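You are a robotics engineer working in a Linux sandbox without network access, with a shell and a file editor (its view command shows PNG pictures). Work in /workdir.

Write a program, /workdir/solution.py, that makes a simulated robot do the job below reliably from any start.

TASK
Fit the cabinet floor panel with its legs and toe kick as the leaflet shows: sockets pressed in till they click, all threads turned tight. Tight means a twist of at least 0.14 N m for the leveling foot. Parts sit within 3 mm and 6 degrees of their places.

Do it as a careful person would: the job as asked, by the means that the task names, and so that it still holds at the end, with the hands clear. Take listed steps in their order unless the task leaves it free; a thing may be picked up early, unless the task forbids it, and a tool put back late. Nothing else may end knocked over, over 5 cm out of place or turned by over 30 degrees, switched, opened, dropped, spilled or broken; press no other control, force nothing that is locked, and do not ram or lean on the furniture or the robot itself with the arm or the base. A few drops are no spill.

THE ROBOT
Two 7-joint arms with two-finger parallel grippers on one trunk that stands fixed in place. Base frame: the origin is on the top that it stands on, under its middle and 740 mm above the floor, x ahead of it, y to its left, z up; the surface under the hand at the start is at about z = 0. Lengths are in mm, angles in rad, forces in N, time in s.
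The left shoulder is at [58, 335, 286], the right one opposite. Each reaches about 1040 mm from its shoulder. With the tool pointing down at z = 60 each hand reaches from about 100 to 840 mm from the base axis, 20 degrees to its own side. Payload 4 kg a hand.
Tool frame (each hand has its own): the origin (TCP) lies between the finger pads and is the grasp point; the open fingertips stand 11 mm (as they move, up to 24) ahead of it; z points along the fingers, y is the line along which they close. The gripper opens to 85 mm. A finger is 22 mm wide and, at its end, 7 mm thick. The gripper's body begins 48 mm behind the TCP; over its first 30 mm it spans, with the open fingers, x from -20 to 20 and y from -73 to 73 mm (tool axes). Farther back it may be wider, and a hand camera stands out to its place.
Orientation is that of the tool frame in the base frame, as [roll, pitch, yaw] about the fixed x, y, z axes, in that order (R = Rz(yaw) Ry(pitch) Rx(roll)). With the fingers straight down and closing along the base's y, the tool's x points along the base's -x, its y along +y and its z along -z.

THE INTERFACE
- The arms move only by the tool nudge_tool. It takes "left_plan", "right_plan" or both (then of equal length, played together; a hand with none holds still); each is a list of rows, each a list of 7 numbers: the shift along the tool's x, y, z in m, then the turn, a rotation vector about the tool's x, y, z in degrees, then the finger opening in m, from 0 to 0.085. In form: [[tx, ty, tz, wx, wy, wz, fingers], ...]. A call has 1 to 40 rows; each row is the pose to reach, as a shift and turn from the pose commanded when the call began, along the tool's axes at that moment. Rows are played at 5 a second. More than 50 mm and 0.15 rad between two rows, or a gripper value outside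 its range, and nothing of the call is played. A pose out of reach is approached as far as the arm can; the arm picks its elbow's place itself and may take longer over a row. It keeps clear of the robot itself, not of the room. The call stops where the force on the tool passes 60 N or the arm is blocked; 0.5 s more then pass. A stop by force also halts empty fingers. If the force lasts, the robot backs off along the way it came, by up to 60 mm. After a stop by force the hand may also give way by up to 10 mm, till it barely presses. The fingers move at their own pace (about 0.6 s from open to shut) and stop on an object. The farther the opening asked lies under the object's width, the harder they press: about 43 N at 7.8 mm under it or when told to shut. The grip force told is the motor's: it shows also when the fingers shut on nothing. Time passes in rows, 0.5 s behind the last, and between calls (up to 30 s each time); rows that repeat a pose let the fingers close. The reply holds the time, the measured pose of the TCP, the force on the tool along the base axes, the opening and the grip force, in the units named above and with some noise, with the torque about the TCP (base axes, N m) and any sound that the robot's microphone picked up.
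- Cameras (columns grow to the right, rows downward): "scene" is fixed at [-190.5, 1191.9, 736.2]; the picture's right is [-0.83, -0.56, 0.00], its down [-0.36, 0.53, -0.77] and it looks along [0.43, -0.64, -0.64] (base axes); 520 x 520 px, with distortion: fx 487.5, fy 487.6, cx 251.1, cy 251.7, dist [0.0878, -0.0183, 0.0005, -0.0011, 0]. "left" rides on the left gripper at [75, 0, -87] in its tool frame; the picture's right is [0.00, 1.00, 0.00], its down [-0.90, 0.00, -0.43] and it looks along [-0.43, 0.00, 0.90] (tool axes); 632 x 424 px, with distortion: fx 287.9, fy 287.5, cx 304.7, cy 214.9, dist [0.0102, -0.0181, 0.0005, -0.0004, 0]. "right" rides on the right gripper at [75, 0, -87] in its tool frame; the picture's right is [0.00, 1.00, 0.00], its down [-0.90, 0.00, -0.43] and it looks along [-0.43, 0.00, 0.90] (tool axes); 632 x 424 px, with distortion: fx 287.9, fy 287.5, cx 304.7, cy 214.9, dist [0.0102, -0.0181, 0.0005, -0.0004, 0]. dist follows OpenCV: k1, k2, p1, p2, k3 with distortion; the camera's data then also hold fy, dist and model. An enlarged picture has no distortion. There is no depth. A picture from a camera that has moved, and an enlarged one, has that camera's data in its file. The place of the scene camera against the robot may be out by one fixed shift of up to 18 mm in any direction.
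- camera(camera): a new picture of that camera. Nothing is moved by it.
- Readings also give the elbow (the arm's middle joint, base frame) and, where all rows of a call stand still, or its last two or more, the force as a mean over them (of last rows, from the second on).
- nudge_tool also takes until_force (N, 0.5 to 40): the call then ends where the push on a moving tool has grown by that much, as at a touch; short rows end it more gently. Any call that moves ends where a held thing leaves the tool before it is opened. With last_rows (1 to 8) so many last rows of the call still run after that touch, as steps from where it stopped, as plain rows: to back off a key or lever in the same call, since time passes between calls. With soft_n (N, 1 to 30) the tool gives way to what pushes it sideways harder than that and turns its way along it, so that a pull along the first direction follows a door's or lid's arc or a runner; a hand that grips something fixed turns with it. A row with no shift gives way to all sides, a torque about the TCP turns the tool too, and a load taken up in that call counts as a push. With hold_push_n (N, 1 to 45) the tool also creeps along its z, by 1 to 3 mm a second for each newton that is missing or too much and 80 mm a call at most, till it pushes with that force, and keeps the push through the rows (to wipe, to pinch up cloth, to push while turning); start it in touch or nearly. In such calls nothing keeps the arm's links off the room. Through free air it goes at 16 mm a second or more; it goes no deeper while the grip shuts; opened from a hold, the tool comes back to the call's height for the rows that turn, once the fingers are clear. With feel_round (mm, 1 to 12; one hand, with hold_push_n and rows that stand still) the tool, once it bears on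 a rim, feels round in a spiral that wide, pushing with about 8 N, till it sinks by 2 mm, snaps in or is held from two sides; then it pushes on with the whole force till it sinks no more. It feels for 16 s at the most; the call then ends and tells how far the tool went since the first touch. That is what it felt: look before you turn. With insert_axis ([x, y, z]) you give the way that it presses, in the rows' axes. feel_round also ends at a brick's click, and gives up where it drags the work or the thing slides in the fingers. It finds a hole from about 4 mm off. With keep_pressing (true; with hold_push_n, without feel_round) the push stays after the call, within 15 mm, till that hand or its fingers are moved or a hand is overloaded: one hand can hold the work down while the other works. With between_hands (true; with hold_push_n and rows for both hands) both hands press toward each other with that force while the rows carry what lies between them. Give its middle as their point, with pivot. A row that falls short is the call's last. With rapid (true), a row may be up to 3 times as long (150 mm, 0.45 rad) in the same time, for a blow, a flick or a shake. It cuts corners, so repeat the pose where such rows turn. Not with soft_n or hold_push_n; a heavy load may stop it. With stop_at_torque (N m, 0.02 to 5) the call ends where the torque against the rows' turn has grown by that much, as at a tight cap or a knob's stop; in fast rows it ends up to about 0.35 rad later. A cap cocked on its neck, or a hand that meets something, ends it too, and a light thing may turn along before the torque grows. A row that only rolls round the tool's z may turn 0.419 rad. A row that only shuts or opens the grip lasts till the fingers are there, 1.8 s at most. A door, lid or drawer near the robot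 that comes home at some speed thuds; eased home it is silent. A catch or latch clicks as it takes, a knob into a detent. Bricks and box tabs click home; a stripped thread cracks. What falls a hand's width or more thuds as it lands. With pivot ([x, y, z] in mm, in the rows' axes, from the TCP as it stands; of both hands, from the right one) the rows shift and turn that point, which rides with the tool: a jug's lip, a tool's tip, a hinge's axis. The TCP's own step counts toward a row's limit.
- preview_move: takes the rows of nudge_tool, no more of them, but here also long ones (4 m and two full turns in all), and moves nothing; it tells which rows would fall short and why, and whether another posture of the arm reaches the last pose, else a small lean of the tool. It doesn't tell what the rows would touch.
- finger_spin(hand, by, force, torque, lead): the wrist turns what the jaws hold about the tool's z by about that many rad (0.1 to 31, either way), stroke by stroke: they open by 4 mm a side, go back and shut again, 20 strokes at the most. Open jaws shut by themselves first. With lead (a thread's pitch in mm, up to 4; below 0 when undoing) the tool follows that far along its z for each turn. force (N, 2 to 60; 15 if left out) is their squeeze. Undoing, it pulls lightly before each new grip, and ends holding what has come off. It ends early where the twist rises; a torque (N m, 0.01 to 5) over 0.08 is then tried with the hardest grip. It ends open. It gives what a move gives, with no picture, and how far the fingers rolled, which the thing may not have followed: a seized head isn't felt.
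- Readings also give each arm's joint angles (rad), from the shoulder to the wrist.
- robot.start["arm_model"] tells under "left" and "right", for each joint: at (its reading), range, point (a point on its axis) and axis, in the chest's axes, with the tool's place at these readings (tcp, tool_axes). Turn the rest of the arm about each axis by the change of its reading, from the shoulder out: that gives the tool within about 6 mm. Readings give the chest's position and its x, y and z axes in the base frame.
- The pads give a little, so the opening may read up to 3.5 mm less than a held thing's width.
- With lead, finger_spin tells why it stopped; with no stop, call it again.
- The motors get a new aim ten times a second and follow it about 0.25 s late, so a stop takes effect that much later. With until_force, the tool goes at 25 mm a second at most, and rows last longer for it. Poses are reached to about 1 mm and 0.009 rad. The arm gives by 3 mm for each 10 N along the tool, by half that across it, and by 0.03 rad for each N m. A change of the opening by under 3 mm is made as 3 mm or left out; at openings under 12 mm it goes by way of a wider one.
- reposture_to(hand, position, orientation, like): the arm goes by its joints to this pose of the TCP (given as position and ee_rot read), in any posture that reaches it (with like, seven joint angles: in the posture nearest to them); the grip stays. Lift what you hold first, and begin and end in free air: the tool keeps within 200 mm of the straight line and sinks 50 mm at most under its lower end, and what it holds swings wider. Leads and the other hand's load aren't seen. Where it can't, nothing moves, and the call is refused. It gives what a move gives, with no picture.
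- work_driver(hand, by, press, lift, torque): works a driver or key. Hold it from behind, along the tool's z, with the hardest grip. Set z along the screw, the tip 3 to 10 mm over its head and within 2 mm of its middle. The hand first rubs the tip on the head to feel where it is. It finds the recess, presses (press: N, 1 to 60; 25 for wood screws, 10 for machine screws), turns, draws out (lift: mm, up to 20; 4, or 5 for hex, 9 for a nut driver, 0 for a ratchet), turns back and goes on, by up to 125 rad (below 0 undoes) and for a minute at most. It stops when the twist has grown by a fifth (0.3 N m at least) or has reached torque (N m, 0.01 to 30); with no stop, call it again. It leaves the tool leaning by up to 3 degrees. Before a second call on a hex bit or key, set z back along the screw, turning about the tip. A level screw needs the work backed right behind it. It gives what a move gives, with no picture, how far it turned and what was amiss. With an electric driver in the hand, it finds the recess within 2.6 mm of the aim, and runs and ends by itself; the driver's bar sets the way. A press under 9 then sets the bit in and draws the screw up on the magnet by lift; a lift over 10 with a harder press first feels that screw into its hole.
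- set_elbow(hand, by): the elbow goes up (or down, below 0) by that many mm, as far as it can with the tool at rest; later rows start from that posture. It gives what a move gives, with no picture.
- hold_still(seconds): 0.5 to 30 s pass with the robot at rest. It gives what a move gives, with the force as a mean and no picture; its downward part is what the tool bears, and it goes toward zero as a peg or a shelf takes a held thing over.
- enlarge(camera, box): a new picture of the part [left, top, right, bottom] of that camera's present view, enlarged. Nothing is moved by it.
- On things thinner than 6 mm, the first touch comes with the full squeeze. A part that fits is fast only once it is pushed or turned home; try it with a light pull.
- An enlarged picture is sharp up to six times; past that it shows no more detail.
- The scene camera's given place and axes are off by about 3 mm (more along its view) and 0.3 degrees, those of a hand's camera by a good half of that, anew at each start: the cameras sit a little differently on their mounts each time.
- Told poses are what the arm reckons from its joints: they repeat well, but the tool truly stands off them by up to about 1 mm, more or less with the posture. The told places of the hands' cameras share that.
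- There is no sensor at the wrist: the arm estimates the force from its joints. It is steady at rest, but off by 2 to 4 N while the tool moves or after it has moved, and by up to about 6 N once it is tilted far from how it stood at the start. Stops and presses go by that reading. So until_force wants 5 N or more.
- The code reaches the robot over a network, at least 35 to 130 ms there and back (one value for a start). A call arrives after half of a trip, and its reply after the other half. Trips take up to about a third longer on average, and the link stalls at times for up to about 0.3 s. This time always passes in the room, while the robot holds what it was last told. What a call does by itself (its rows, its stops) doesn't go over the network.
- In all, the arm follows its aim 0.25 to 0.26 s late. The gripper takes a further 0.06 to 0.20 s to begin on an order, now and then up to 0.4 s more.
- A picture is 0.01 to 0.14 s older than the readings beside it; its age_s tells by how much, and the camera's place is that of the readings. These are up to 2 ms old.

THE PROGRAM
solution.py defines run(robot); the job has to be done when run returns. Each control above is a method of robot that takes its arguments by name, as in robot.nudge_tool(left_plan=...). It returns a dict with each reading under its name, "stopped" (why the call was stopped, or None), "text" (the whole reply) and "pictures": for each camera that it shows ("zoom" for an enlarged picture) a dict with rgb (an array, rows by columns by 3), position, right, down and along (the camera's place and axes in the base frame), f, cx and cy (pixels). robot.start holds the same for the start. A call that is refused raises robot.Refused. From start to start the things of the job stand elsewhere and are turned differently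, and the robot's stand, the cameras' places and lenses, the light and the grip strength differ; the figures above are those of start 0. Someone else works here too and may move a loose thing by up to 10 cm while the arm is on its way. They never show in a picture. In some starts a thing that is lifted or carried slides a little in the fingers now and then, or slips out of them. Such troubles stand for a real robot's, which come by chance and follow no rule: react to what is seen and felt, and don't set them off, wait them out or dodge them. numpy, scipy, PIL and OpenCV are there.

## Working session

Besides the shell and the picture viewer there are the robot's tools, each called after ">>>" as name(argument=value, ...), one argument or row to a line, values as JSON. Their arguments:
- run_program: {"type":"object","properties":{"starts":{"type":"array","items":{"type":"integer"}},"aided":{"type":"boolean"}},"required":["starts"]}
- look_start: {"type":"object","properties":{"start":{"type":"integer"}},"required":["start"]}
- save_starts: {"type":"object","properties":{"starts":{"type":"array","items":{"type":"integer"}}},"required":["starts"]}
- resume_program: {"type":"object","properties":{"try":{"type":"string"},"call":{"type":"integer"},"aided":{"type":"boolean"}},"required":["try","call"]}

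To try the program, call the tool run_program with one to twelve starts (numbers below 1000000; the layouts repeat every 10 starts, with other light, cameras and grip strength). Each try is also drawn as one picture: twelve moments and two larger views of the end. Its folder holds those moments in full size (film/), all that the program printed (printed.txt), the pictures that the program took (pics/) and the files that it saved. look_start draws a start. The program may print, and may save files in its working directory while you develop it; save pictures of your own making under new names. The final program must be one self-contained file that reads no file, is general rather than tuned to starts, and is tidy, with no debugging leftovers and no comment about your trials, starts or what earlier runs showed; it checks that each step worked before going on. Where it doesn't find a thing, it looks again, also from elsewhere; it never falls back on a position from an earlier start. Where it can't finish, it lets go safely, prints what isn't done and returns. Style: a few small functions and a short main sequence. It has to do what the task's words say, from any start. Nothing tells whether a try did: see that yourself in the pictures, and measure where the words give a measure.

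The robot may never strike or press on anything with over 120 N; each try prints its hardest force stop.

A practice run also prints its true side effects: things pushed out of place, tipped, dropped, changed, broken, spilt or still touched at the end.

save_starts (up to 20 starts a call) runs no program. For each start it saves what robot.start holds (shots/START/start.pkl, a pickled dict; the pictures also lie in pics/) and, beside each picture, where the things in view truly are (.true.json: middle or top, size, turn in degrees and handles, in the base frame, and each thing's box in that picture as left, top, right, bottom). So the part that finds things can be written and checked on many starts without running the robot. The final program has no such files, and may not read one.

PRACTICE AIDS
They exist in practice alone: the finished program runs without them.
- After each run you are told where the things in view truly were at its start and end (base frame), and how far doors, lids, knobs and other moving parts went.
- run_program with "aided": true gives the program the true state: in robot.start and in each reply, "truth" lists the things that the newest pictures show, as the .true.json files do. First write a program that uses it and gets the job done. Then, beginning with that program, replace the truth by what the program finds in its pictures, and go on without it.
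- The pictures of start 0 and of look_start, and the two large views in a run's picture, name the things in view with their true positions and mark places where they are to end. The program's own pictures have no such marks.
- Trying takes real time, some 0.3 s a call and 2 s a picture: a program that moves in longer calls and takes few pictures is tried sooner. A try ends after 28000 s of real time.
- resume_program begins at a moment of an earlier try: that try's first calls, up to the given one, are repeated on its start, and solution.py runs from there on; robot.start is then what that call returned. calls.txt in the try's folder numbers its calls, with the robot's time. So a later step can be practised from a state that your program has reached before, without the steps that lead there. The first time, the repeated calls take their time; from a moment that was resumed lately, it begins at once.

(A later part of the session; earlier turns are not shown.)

```bash
cd /workdir/dev; cat p4_plan.py
```

```text
# ---------------------------------------------------------------- planning

YAWS = np.arange(-180.0, 180.0, 15.0)
LEANS = (0, -8, 8, -16, 16, -24, 24, -33)
RIGHTING_LEANS = range(-40, 71, 10)
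STROKES = ((0, 80), (-8, 55), (8, 50), (-16, 45), (16, 40))  # lean and half the angle of a screwing stroke
SPARE_TO_TAKE, SPARE_TO_LEAVE = 26.0, 14.0  # how much wider than a part the fingers open
TIPS_OPENING, TIPS_AHEAD, TIP_HALF_WIDTH = 26.0, 23.3, 11.0


@dataclass
class Grasp:
    """The pose in which a hand holds a thing of some width at one place."""
    cost: float
    hand: Hand
    p: np.ndarray
    R: Rotation
    lean: float
    width: float


def cheapest(ways):
    return min(ways, key=lambda way: way[0])


def view_for_picking(p, R):
    return p - 160 * R.apply(UP)


def view_for_placing(p, R, lean):
    """Over p, so that the camera sees the place past what is held."""
    toward_camera = np.cross(R.apply([0, 1, 0]), -UP)
    return p + 120 * UP - (2 * lean + 12) * toward_camera


def crowding(room):
    return np.where(room > 3, np.maximum(0, 35 - room) ** 2 / 20, np.inf)


def pinch_point(thing, lean):
    """Where a thing is gripped, and its width there."""
    kind = thing.kind
    if kind is KICK:
        return thing.p + KICK_HOLD * UP, KICK_THICKNESS
    if thing.tilt:
        waist = thing.point([0, 0, kind.waist])
        return at_height(waist, max(waist[2], thing.p[2] + 18)), kind.girth
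    # A leaning finger's corner reaches lower, so it takes a socket higher up, clear of the flange.
    return thing.p + (kind.hold + 0.11 * abs(lean) * (kind is SOCKET)) * UP, kind.width


def best_grasp(hand, pinch, width, lean, yaws, obstacles, placing):
    """The yaw that leaves the arm easiest and the hand the most room."""
    R = down(yaws, lean)
    p = pinch - PINCH * R.apply(UP)
    view = view_for_placing(p, R, lean) if placing else view_for_picking(p, R)
    cost = np.maximum(hand.strain(p, R), hand.strain(view, R)) + 0.4 * abs(lean) + 1.5 * hand.parked
    if np.isfinite(cost).any():
        hull = hand.hull(width + (SPARE_TO_LEAVE if placing else SPARE_TO_TAKE))
        cost += crowding(np.minimum(*(clearance(hull, at, R, obstacles) for at in (p, view))))
    return Grasp(cost.min(), hand, p[cost.argmin()], R[int(cost.argmin())], lean, width)


def takes(job, thing, leans, yaws):
    """For each hand and lean, the best grasp to pick a thing up with."""
    obstacles = np.vstack([job.obstacles(thing)] + [job.panel_edge()] * int(thing.p[2] < KICK_IN_STAND + 1))
    return [best_grasp(hand, *pinch_point(thing, lean), lean, yaws, obstacles, False)
            for hand in job.hands for lean in leans]


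def puts(job, thing, yaws, *leave_out):
    """For each hand and lean, the best grasp to fit a thing with; only a measured camera may guide that."""
    obstacles = job.obstacles(*leave_out)
    found = [best_grasp(hand, *pinch_point(thing, lean), lean, yaws, obstacles, True)
             for hand in job.hands for lean in LEANS]
    return [put if put.hand.measured else replace(put, cost=np.inf) for put in found]


def best_pair(takes, puts):
    return cheapest((take.cost + put.cost, take, put) for take, put in zip(takes, puts))


def plan_part(job, kind):
    """The part and hole to do next, with both grasps; the hole is None if the part must be set down anew first."""
    parts, holes = [part for part in job.loose if part.kind is kind], job.open_holes(kind)
    if not parts:
        raise GiveUp(f"a {kind.name} is nowhere to be seen")
    for part in parts:
        if part.tilt:
            return part, None, *plan_regrip(job, part)
    ways_in = [puts(job, Placed(at_height(job.holes[i], kind.seat), kind=kind), YAWS, i) for i in holes]
    pairs = [[best_pair(way_out, way_in) for way_in in ways_in]
             for way_out in (takes(job, part, LEANS, YAWS) for part in parts)]
    costs = np.minimum([[pair[0] for pair in row] for row in pairs], 1e3)
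    # A part that lies on the panel is in the way, so it goes first.
    a, b = min(zip(*linear_sum_assignment(costs)), key=lambda ab: (parts[ab[0]].p[2] < 1, costs[ab]))
    if costs[a, b] < 1e3:
        return parts[a], holes[b], *pairs[a][b][1:]
    return parts[a], None, *plan_regrip(job, parts[a])


def plan_regrip(job, part):
    """Two grasps that take a part to a free spot and leave it upright, or a step nearer to that."""
    kind, obstacles = part.kind, job.obstacles(part)
    spots = [spot for spot in [job.panel.p + PANEL_TOP * UP] + job.vacant * bool(part.tilt)
             if (norm(obstacles[:, :2] - spot[:2], axis=1) - obstacles[:, 2]).min() > 45]
    rests = [best_grasp(hand, spot + kind.hold * UP, kind.girth, lean, YAWS, obstacles, False)
             for hand, lean, spot in product(job.hands, RIGHTING_LEANS, spots)]
    ways = [(np.inf, None, None)]
    for sign in (1, -1):
        yaws = np.array([part.yaw + 90 - 90 * sign]) if part.tilt % 180 else YAWS
        for take, rest in product(takes(job, part, RIGHTING_LEANS, yaws), rests):
            tilt = abs((sign * part.tilt + rest.lean - take.lean + 180) % 360 - 180)
            miss, outcome = min((abs(tilt - stable), stable) for stable in kind.tilts)
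            if take.hand is rest.hand and miss < 20:
                ways.append((take.cost + rest.cost + 2 * miss + 300 * round(outcome / 90), take, rest))
    cost, take, rest = cheapest(ways)
    if np.isinf(cost):
        raise GiveUp(f"a {kind.name} is out of reach")
    return take, rest


def plan_kick(job):
    if job.kick is None:
        raise GiveUp("the toe kick is nowhere to be seen")
    place = job.kick_place()
    cost, take, put = cheapest(best_pair(takes(job, job.kick, LEANS, np.array([job.kick.yaw + flip])),
                                         puts(job, place, np.array([place.yaw + flip]), job.kick))
                               for flip in (0, 180))
    if np.isinf(cost):
        raise GiveUp("the toe kick is out of reach")
    return take, put


def fingertips(lean):
    """The point in the tool frame with which the fingertips bear on a level face."""
    return np.array([TIP_HALF_WIDTH * np.sign(lean), 0, TIPS_AHEAD])


def plan_strokes(job, hole):
    """The pose at the start of a screwing stroke on a tight foot, and the stroke's angle."""
    top, obstacles, ways = at_height(job.holes[hole], FOOT_TOP), job.obstacles(hole), []
    for hand, (lean, half) in product([hand for hand in job.hands if hand.measured], STROKES):
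        R = down(bearing(top - hand.shoulder) + 180 + np.linspace(half, -half, 9), lean)
        p = top - R.apply(fingertips(lean))
        cost = np.maximum(hand.strain(p, R), hand.strain(p + 60 * UP, R)).max() + abs(lean) + 5 * hand.parked
        cost += crowding(clearance(hand.hull(TIPS_OPENING), p, R, obstacles).min() + 10)
        ways.append((cost, Grasp(cost, hand, p[0], R[0], lean, TIPS_OPENING), 2 * half))
    cost, start, angle = cheapest(ways)
    if np.isinf(cost):
        raise GiveUp("a foot cannot be turned where it is")
    return start, angle


# ---------------------------------------------------------------- getting about

def go_round(job, hand, p, R):
    """Takes the hand to a pose in free air, as low as clears all on the way."""
    obstacles = columns(hand.p, 400, 270) if job.leaflets is None else job.obstacles()[len(ROBOT_COLUMNS):]
    balls = hand.hull(85) if hand.load is None else np.vstack([hand.hull(85), hand.load])
    for level in (170, 200, 240, 280, 320, 360, 400):
        start, end = hand.raised(hand.p, hand.R, level), hand.raised(p, R, level)
        arc = np.linspace(hand.q + hand.joints(start, hand.R) - hand.joints(hand.p, hand.R), hand.joints(end, R), 40)
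        if clearance(balls, *hand.poses(arc), obstacles).min() > 25:
            break
    if norm(start - hand.p) > 5:
        hand.move(start)
    hand.jump(end, R)
    if norm(p - end) > 5:
        hand.move(p, R)


def park(job, hands):
    for hand in hands:
        if not hand.parked:
            go_round(job, hand, np.array([130.0, 740 * hand.side, 380]), down(-100 * hand.side))
            hand.parked = True


def travel(job, hand, p, R):
    park(job, [other for other in job.hands if other is not hand])
    go_round(job, hand, p, R)


def sweep(job, x, sideways):
    """Pictures from above along the whole work top, each hand taking its own side."""
    pictures = []
    for hand, y in product(job.hands, (105, 345, 585, 825)):
        R = down(-90 * hand.side if sideways else 180)
        travel(job, hand, hand.raised(np.array([x, y * hand.side, 0.0]), R, 400), R)
        pictures.append(Picture(hand))
    return pictures


def measure(job, hand):
    """Looks at the panel from two opposite sides, which gives its place and the camera's error."""
    p = hand.raised(job.panel.p, down(0), 240)
    if norm((p - job.panel.p)[:2]) > 170:
        return
    pictures = []
    for side in (90, -90):
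        travel(job, hand, p, down(bearing(p - hand.shoulder) + side))
        pictures.append(Picture(hand))
    count, holes, error = fit_panel(job, pictures, job.panel, 12)
    if count < 3:
        raise Retry("the panel is not where it was seen")
    job.holes, hand.camera_shift, hand.measured = holes, hand.camera_shift + error, True


def survey(job):
    """Finds all that the job still needs; while something is missing or doubtful, looks from elsewhere."""
    pictures, untouched = [], job.loose
    for x, sideways in ((330, True), (480, False), (260, False)):
        pictures += sweep(job, x, sideways)
        found = update_panel(job, pictures)
        if found:
            job.kick = job.kick if job.kick_fitted else find_kick(pictures)
            job.loose, sure = find_parts(job, pictures, untouched)
            if sure and job.kick is not None:
                break
    if not found:
        raise GiveUp("the panel and its leaflet are nowhere to be seen")
    for hand in sorted(job.hands, key=lambda hand: -norm(hand.shoulder - job.panel.p)):
        if not hand.measured:
            measure(job, hand)


def update_panel(job, pictures):
    """Finds the panel and the leaflets; a panel that has moved has to be measured anew."""
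    holes = find_panel(job, pictures)
    if holes is None:
        return False
    if job.holes is None or abs(holes - job.holes).max() > 6:
        job.holes = holes
        for hand in job.hands:
            hand.measured = False
    if job.leaflets is None:
        job.leaflets = find_leaflets(job, pictures)
    return job.leaflets is not None
```

```bash
cd /workdir/dev; cat p5_job.py; cat p9_log.py
```

```text
# ---------------------------------------------------------------- the steps

ATTEMPTS = 15


def feel_down(hand, p, R, force=7):
    """Sinks slowly toward p; tells whether something was touched on the way."""
    hand.move(p, R, step=5, until_force=force, may_stop=True)
    return hand.stopped


def ease_off(hand, beyond=0):
    """Rises until the hand no longer presses."""
    for _ in range(2):
        if hand.push > 5:
            hand.move(hand.p + ((hand.push - 2) / 2.7 + beyond) * UP, may_stop=True)


def let_go(hand):
    hand.load = None
    ease_off(hand)
    hand.move(opening=hand.gap + SPARE_TO_LEAVE)
    hand.move(hand.p + 60 * UP)


def sight(picture, thing, tolerance):
    """The thing as a close picture shows it, or None if it is not there."""
    fit, seen = refine([picture], thing, tolerance + 5)
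    return seen if fit > CLOSE_FIT and norm(seen.p - thing.p) < tolerance else None


def sight_hole(job, hand, hole):
    """Looks at what is on top at a hole; gives how far that is off its known place, or None."""
    station = job.station(hole, job.holes[hole])
    seen = sight(Picture(hand), station, 8)
    if seen is None:
        return None
    job.holes[hole] = at_height(seen.p, 0)
    return seen.p - station.p


def pick(job, thing, grasp):
    """Goes to a thing, looking at it from afar and from near, grips it and lifts it."""
    hand, seen, p, R = grasp.hand, thing, grasp.p, grasp.R
    travel(job, hand, view_for_picking(p, R), R)
    hand.move(opening=grasp.width + SPARE_TO_TAKE)
    for near, tolerance in ((False, 16), (True, 10 if thing.tilt else 5)):
        if near:
            hand.move(p - 50 * R.apply(UP), R, step=25)
        picture = Picture(hand)
        if upside_down(picture, seen):
            job.loose.append(replace(thing, tilt=180))
            raise Retry(f"a {thing.kind.name} is upside down")
        seen = sight(picture, seen, tolerance)
        if seen is None:
            raise Retry(f"a {thing.kind.name} is not where it was seen")
        p, R = grasp.p + seen.p - thing.p, turn(seen.yaw - thing.yaw) * grasp.R
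    if feel_down(hand, p, R, force=12):
        raise Retry(f"the fingers met something on the way to a {thing.kind.name}")
    hand.move(opening=grasp.width - 12)
    if abs(hand.gap - grasp.width + 1) > 3.5:
        raise Retry(f"the fingers did not shut on a {thing.kind.name}")
    balls = thing.kind.balls
    hand.load = np.column_stack([R.inv().apply(seen.point(balls[:, :3]) - p), balls[:, 3]])
    hand.taken_with = replace(grasp, p=p, R=R)
    hand.move(hand.p + 70 * UP, step=25)


def set_down(job, grasp):
    """Lowers the held thing until it stands, and lets go."""
    travel(job, grasp.hand, grasp.p + 60 * UP, grasp.R)
    feel_down(grasp.hand, grasp.p - 45 * UP, grasp.R)
    let_go(grasp.hand)


def lower(hand, p, R, rim):
    """Lowers the held thing to p, feeling round if it lands on a rim that much higher; tells whether it went in."""
    stuck = p[2] + min(0.7 * rim, 15)
    hand.move(p + (rim + 45) * UP, R, step=30)
    hand.move(p + (rim + 12) * UP, R, step=20)
    hand.clicked = False
    feel_down(hand, p - 6 * UP, R, force=8)
    for _ in range(1 + (rim > 10)):
        if hand.p[2] > stuck and not hand.clicked:
            hand.press(10, 3, feel_round=4)
    return hand.p[2] < stuck


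def insert(job, kind, hole, grasp):
    """Puts the held part into its place. A foot's seat is too shallow to feel; screwing it down is its check."""
    hand, R = grasp.hand, grasp.R
    travel(job, hand, view_for_placing(grasp.p, R, grasp.lean), R)
    offset = sight_hole(job, hand, hole)
    if offset is None:
        raise Retry(f"the place for a {kind.name} is not where it was seen")
    p = grasp.p + offset
    went_in = lower(hand, p, R, kind.rim - kind.seat)
    if kind is SOCKET:
        hand.press(45, 10)
        went_in = hand.clicked or hand.p[2] < p[2] + 1
    if not went_in and kind is not FOOT:
        raise Retry(f"a {kind.name} did not go home")
    job.stacks[hole] += 1
    let_go(hand)


def fit_part(job, kind):
    part, hole, take, put = plan_part(job, kind)
    job.loose.remove(part)
    pick(job, part, take)
    job.vacant += [part.p] * int(part.p[2] < 1 and not part.tilt)
    if hole is None:
        set_down(job, put)
        raise Retry(f"a {kind.name} was set down to be gripped anew")
    insert(job, kind, hole, put)


def fit_kick(job):
    """Slides the kick's clips down over the front legs."""
    take, put = plan_kick(job)
    hand = take.hand
    pick(job, job.kick, take)
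    travel(job, hand, put.p + 120 * UP, put.R)
    if not lower(hand, put.p, put.R, KICK_RIM):
        raise Retry("the toe kick did not slide down")
    job.kick, job.kick_fitted = job.kick_place(), True
    let_go(hand)


def screw_down(start, angle):
    """Turns a foot by strokes of the fingertips on its top until it sinks no more; gives the top's height.

    The leg is loose in its socket, so only the push keeps it from turning along: the last strokes press hard.
    """
    hand, R, tips = start.hand, start.R, fingertips(start.lean)
    downward, lead = R.inv().apply(-UP), PITCH * angle / 360
    turns = np.linspace(0, angle, int(np.ceil(angle / 8)) + 1)[:, None] * downward
    top, forces = (hand.p + hand.R.apply(tips))[2], [15, 45]
    for _ in range(int(FOOT_TRAVEL / lead) + 8):
        hand.play(0 * turns, turns, may_stop=True, hold_push_n=forces[0], insert_axis=downward.tolist(),
                  pivot=tips.tolist())
        before, top = top, (hand.p + hand.R.apply(tips))[2]
        ease_off(hand, beyond=5)
        forces = forces[int(before - top < lead / 2):]
        if not forces or top < FOOT_TOP - 4:
            break
        hand.play(0 * turns[1:], -turns[1:], may_stop=True, pivot=tips.tolist())
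        hand.move(start.p + (top - FOOT_TOP) * UP, R, may_stop=True)
    return top if not forces else np.nan


def tighten(job, hole):
    start, angle = plan_strokes(job, hole)
    hand, top = start.hand, np.nan
    travel(job, hand, start.p + 75 * UP, start.R)
    offset = sight_hole(job, hand, hole)
    if offset is not None:
        start.p += offset
        hand.move(start.p + (FOOT_TRAVEL + 15) * UP, start.R, opening=TIPS_OPENING, step=20)
        if feel_down(hand, start.p - 4 * UP, start.R):
            top = screw_down(start, angle)
        hand.move(hand.p + 60 * UP)
    if abs(top - FOOT_TOP) < 3:
        job.tight.add(hole)
        return
    if not FOOT_TOP < top < FOOT_TOP + FOOT_TRAVEL - 2:
        job.stacks[hole] -= 1
    raise Retry("a foot did not run down its thread")


def next_step(job):
    """Does the next thing in the leaflet's order; tells whether there was one."""
    level = min(job.stacks)
    loose_feet = [i for i, n in enumerate(job.stacks) if n == len(KINDS) and i not in job.tight]
    if level == KINDS.index(FOOT) and not job.kick_fitted:
        fit_kick(job)
    elif loose_feet:
        tighten(job, loose_feet[0])
    elif level < len(KINDS):
        fit_part(job, KINDS[level])
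    else:
        return False
    return True


def free_hands(job):
    """Puts back whatever is held and takes the hands up, clear of the work."""
    for hand in job.hands:
        if hand.load is not None:
            hand.move(hand.p + 70 * UP, step=25)
            set_down(job, hand.taken_with)
        elif not hand.parked:
            let_go(hand)


def withdraw(job):
    for _ in range(3):
        with suppress(Retry):
            free_hands(job)
            park(job, job.hands)
            return


def report(job):
    undone = [f"{job.wanted(kind)} x {kind.name} to fit" for kind in KINDS if job.wanted(kind)]
    undone += ["the toe kick to fit"] * (not job.kick_fitted)
    undone += [f"{4 - len(job.tight)} x foot to tighten"] * (len(job.tight) < 4)
    print(f"Not done: {', '.join(undone)}." if undone else "Done.")


def run(robot):
    job = Job([Hand(robot, "right"), Hand(robot, "left")])
    for _ in range(ATTEMPTS):
        try:
            free_hands(job)
            survey(job)
            while next_step(job):
                pass
            break
        except Retry as trouble:
            print(f"Looking again: {trouble}.")
        except GiveUp as trouble:
            print(f"Giving up: {trouble}.")
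            break
    withdraw(job)
    report(job)


# ---- logging for development
import time as _time, pickle as _pickle, inspect as _inspect
np.set_printoptions(precision=1, suppress=True, linewidth=200)
_NOW, _N, _TRUTH = [0], [0], {}
def _log(*a): open('log.txt', 'a').write(f'[{_NOW[0]:.0f}] ' + ' '.join(map(str, a)) + '\n')
_read = Hand.read
def _logged_read(self, reply, may_stop=False):
    _NOW[0] = reply['time']
    try:
        _read(self, reply, may_stop)
    finally:
        who = [f.function for f in _inspect.stack(0)[1:6] if f.function not in ('play', '_w')]
        extra = [l[:110] for l in reply.get('text', '').split('\n') if l and not l.startswith(('left', 'right', 'chest', 'time'))]
        open('moves.txt', 'a').write(f"{reply['time']:7.1f} {self.name[0]} {'<'.join(who):44s} p{self.p} F{np.array(reply[self.name + '_wrist_force'])} Tz {reply[self.name + '_torque'][2]} gap {self.gap} {reply[self.name + '_grip_force']} q{self.q} {extra}\n")
Hand.read = _logged_read
_init = Picture.__init__
def _logged_init(self, hand):
    class _Cam:
        def camera(_, camera):
            r = robot.camera(camera=camera)
            d = dict(r['pictures'][camera])
            tag = [f.function for f in _inspect.stack(0)[3:7] if f.function in ('sweep', 'measure', 'pick', 'insert', 'tighten')][0]
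            d.update(truth=r.get('truth', []), tcp=hand.p.copy(), R=hand.R.as_matrix(), gap=hand.gap, hand=hand.name, shift=hand.camera_shift.copy())
            _N[0] += 1
            _pickle.dump(d, open(f'd{_N[0]:03d}_{tag}.pkl', 'wb'))
            _TRUTH['last'] = d['truth']
            return r
    robot, hand.robot = hand.robot, _Cam()
    try:
        _init(self, hand)
    finally:
        hand.robot = robot
Picture.__init__ = _logged_init
def _wrap(name, show):
    f = globals()[name]
    def _w(*a, **k):
        r = f(*a, **k)
        text = show(a, r)
        if text: _log(name, text)
        return r
    globals()[name] = _w
_g = lambda g: f'{g.hand.name} yaw {bearing(g.R.apply([0, 1, 0])) - 90:.0f} lean {g.lean} cost {g.cost:.1f}'
_p = lambda t: t and f'{t.kind.name}{t.p}' + (f' yaw {t.yaw:.1f} tilt {t.tilt}' if t.tilt or t.kind is KICK else '')
_wrap('plan_part', lambda a, r: f'{_p(r[0])} {_g(r[2])} -> {r[1]} {r[3].p} {_g(r[3])}')
_wrap('plan_kick', lambda a, r: f'{_g(r[0])} -> {_g(r[1])}')
_wrap('plan_strokes', lambda a, r: f'{_g(r[0])} {r[1]}')
_wrap('screw_down', lambda a, r: f'top {r:.1f}')
_wrap('lower', lambda a, r: f'{r} off {a[0].p - a[1]}')
_wrap('measure', lambda a, r: f'{a[1].name} {a[1].measured} {a[1].camera_shift} panel {a[0].panel.p} {a[0].panel.yaw:.1f}')
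_wrap('find_kick', lambda a, r: f'{_p(r)}')
def _parts(a, r):
    text = f'd{_N[0]:03d} sure {r[1]} ' + ', '.join(map(_p, r[0])) + '\n      fits ' + ', '.join(f'{f:.2f} {_p(t)}' for f, t in DEBUG[:len(r[0]) + 3] if f < 0.75 or t.tilt)
    DEBUG.clear()
    return text
_wrap('find_parts', _parts)
_wrap('refine', lambda a, r: len(a[0]) == 1 and f'd{_N[0]:03d} {r[0]:.2f} {_p(r[1])} moved {(r[1].p - a[1].p)[:2]}')
def _rel(job, hole):
    o = {t['name']: t for t in _TRUTH['last'] if norm(np.array(t['centre'][:2]) - job.holes[hole][:2]) < 15}
    f, l = o.get('leveling foot'), o.get('cabinet leg')
    return f and l and ((f['yaw'] - l['yaw']) % 360, f['foot_top_z'], f['tilt'], l['tilt'])
_tighten, _screw = tighten, screw_down
def tighten(job, hole):
    aided = 'truth' in job.hands[0].robot.start
    def _w(start, angle):
        _TRUTH['before'], _TRUTH['hand'] = aided and _rel(job, hole), start.hand
        return _screw(start, angle)
    globals()['screw_down'] = _w
    _tighten(job, hole)
    if aided:
        hand = _TRUTH['hand']
        _TRUTH['last'] = hand.robot.camera(camera=hand.name)['truth']
        _log('thread', _TRUTH['before'], '->', _rel(job, hole))
```

```bash
cd /workdir; ls runs | tail -12; ls runs/023_start40 | head -30; cat runs/023_start40/log.txt | tail -40; sed -n 490,512p runs/023_start40/calls.txt
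```

```text
022_start30
022_start31
022_start32
022_start33
022_start34
022_start35
022_start36
022_start37
022_start38
022_start39
023_start40
023_start43
calls.txt
d001_sweep.pkl
d002_sweep.pkl
d003_sweep.pkl
d004_sweep.pkl
d005_sweep.pkl
d006_sweep.pkl
d007_sweep.pkl
d008_sweep.pkl
d009_sweep.pkl
d010_sweep.pkl
d011_sweep.pkl
d012_sweep.pkl
d013_sweep.pkl
d014_sweep.pkl
d015_sweep.pkl
d016_sweep.pkl
d017_measure.pkl
d018_measure.pkl
d019_pick.pkl
d020_pick.pkl
d021_insert.pkl
d022_pick.pkl
d023_pick.pkl
d024_insert.pkl
d025_pick.pkl
d026_pick.pkl
d027_insert.pkl
d028_pick.pkl
d029_pick.pkl
[330] plan_kick left yaw 0 lean -8 cost 11.0 -> left yaw -88 lean -8 cost 3.3
[339] refine d043 0.60 toe kick[300.7 725.3   3. ] yaw 0.5 tilt 0.0 moved [ 0.5 -0.5]
[341] refine d044 0.62 toe kick[300.5 725.3   3. ] yaw 0.0 tilt 0.0 moved [-0.2 -0. ]
[359] lower True off [-0.2  0.5 -2.7]
[361] plan_part foot[ 51.5 606.2   0. ] left yaw -45 lean 0 cost 0.7 -> 3 [336.2 432.8 150. ] left yaw -165 lean 0 cost 0.0
[366] refine d045 0.92 foot[ 53.  605.8   0. ] moved [ 1.5 -0.4]
[367] refine d046 0.92 foot[ 52.5 606.3   0. ] moved [-0.5  0.4]
[378] refine d047 0.88 leg[336.9 432.1  25. ] moved [ 0.7 -0.7]
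[382] lower True off [-0.2  0.2  1.3]
[384] plan_strokes left yaw -80 lean 0 cost 1.9 160
[389] refine d048 0.84 foot[336.  433.4 113. ] moved [-0.9  1.3]
[520] screw_down top 131.7
[521] thread (320.0, [113.0, 145.0], 0, 0) -> (321.0, [99.0, 131.0], 0, 0)
[521] plan_part foot[425.8 248.    0. ] left yaw 90 lean 0 cost 1.8 -> 2 [330.2 643.  150. ] left yaw -135 lean 0 cost 0.0
[526] refine d049 0.93 foot[425.2 246.7   0. ] moved [-0.6 -1.3]
[528] refine d050 0.93 foot[424.8 246.    0. ] moved [-0.4 -0.7]
[539] refine d051 0.88 leg[331.2 642.8  25. ] moved [ 1.  -0.1]
[543] lower True off [-0.2  0.3  0.9]
[544] plan_strokes left yaw -51 lean 0 cost 1.9 160
[550] refine d052 0.86 foot[329.5 643.7 113. ] moved [-1.7  0.9]
[670] screw_down top 131.4
[671] thread (335.0, [113.0, 145.0], 0, 0) -> (335.0, [99.0, 131.0], 0, 0)
[671] plan_part foot[530.2 202.4   0. ] left yaw -195 lean 0 cost 0.0 -> 0 [188.3 638.6 150. ] left yaw -180 lean 0 cost 2.1
[679] refine d053 0.94 foot[530.  201.2   0. ] moved [-0.2 -1.2]
[681] refine d054 0.93 foot[530.7 200.8   0. ] moved [ 0.7 -0.5]
[693] refine d055 0.92 leg[189.3 638.4  25. ] moved [ 1.  -0.2]
[714] lower False off [0.2 0.5 4.9]
[717] plan_strokes left yaw -33 lean 0 cost 1.9 160
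[725] refine d056 0.77 foot[187.4 639.8 113. ] moved [-1.9  1.4]
[846] screw_down top 131.5
[847] thread (7.0, [113.0, 145.0], 0, 0) -> (8.0, [99.0, 131.0], 0, 0)
[847] plan_part foot[216.6 211.6   0. ] left yaw -210 lean -16 cost 6.4 -> 1 [197.7 428.7 149.5] left yaw -180 lean -16 cost 7.1
[854] refine d057 0.92 foot[218.  209.6   0. ] moved [ 1.3 -2. ]
[856] refine d058 0.92 foot[218.  209.4   0. ] moved [ 0.1 -0.2]
[865] refine d059 0.68 leg[193.7 428.4  25. ] moved [-0.7 -0.3]
[869] lower True off [0.  0.4 0.3]
[870] plan_strokes left yaw -89 lean -8 cost 8.5 110
[874] refine d060 0.70 foot[194.4 430.  113. ] moved [0.7 1.6]
[1029] screw_down top 130.8
[1030] thread (26.0, [113.0, 145.0], 0, 0) -> (25.0, [98.0, 133.0], 2, 2)
490 997.4 s nudge_tool
491 1001.0 s nudge_tool
492 1001.7 s nudge_tool
493 1005.1 s nudge_tool
494 1005.9 s nudge_tool
495 1009.5 s nudge_tool
496 1010.8 s nudge_tool
497 1014.2 s nudge_tool
498 1015.0 s nudge_tool
499 1018.5 s nudge_tool
500 1019.9 s nudge_tool
501 1023.2 s nudge_tool
502 1024.0 s nudge_tool
503 1028.2 s nudge_tool
504 1029.0 s nudge_tool
505 1029.9 s nudge_tool
506 1030.0 s camera
507 1031.0 s nudge_tool
508 1032.0 s nudge_tool
509 1035.2 s reposture_to
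```

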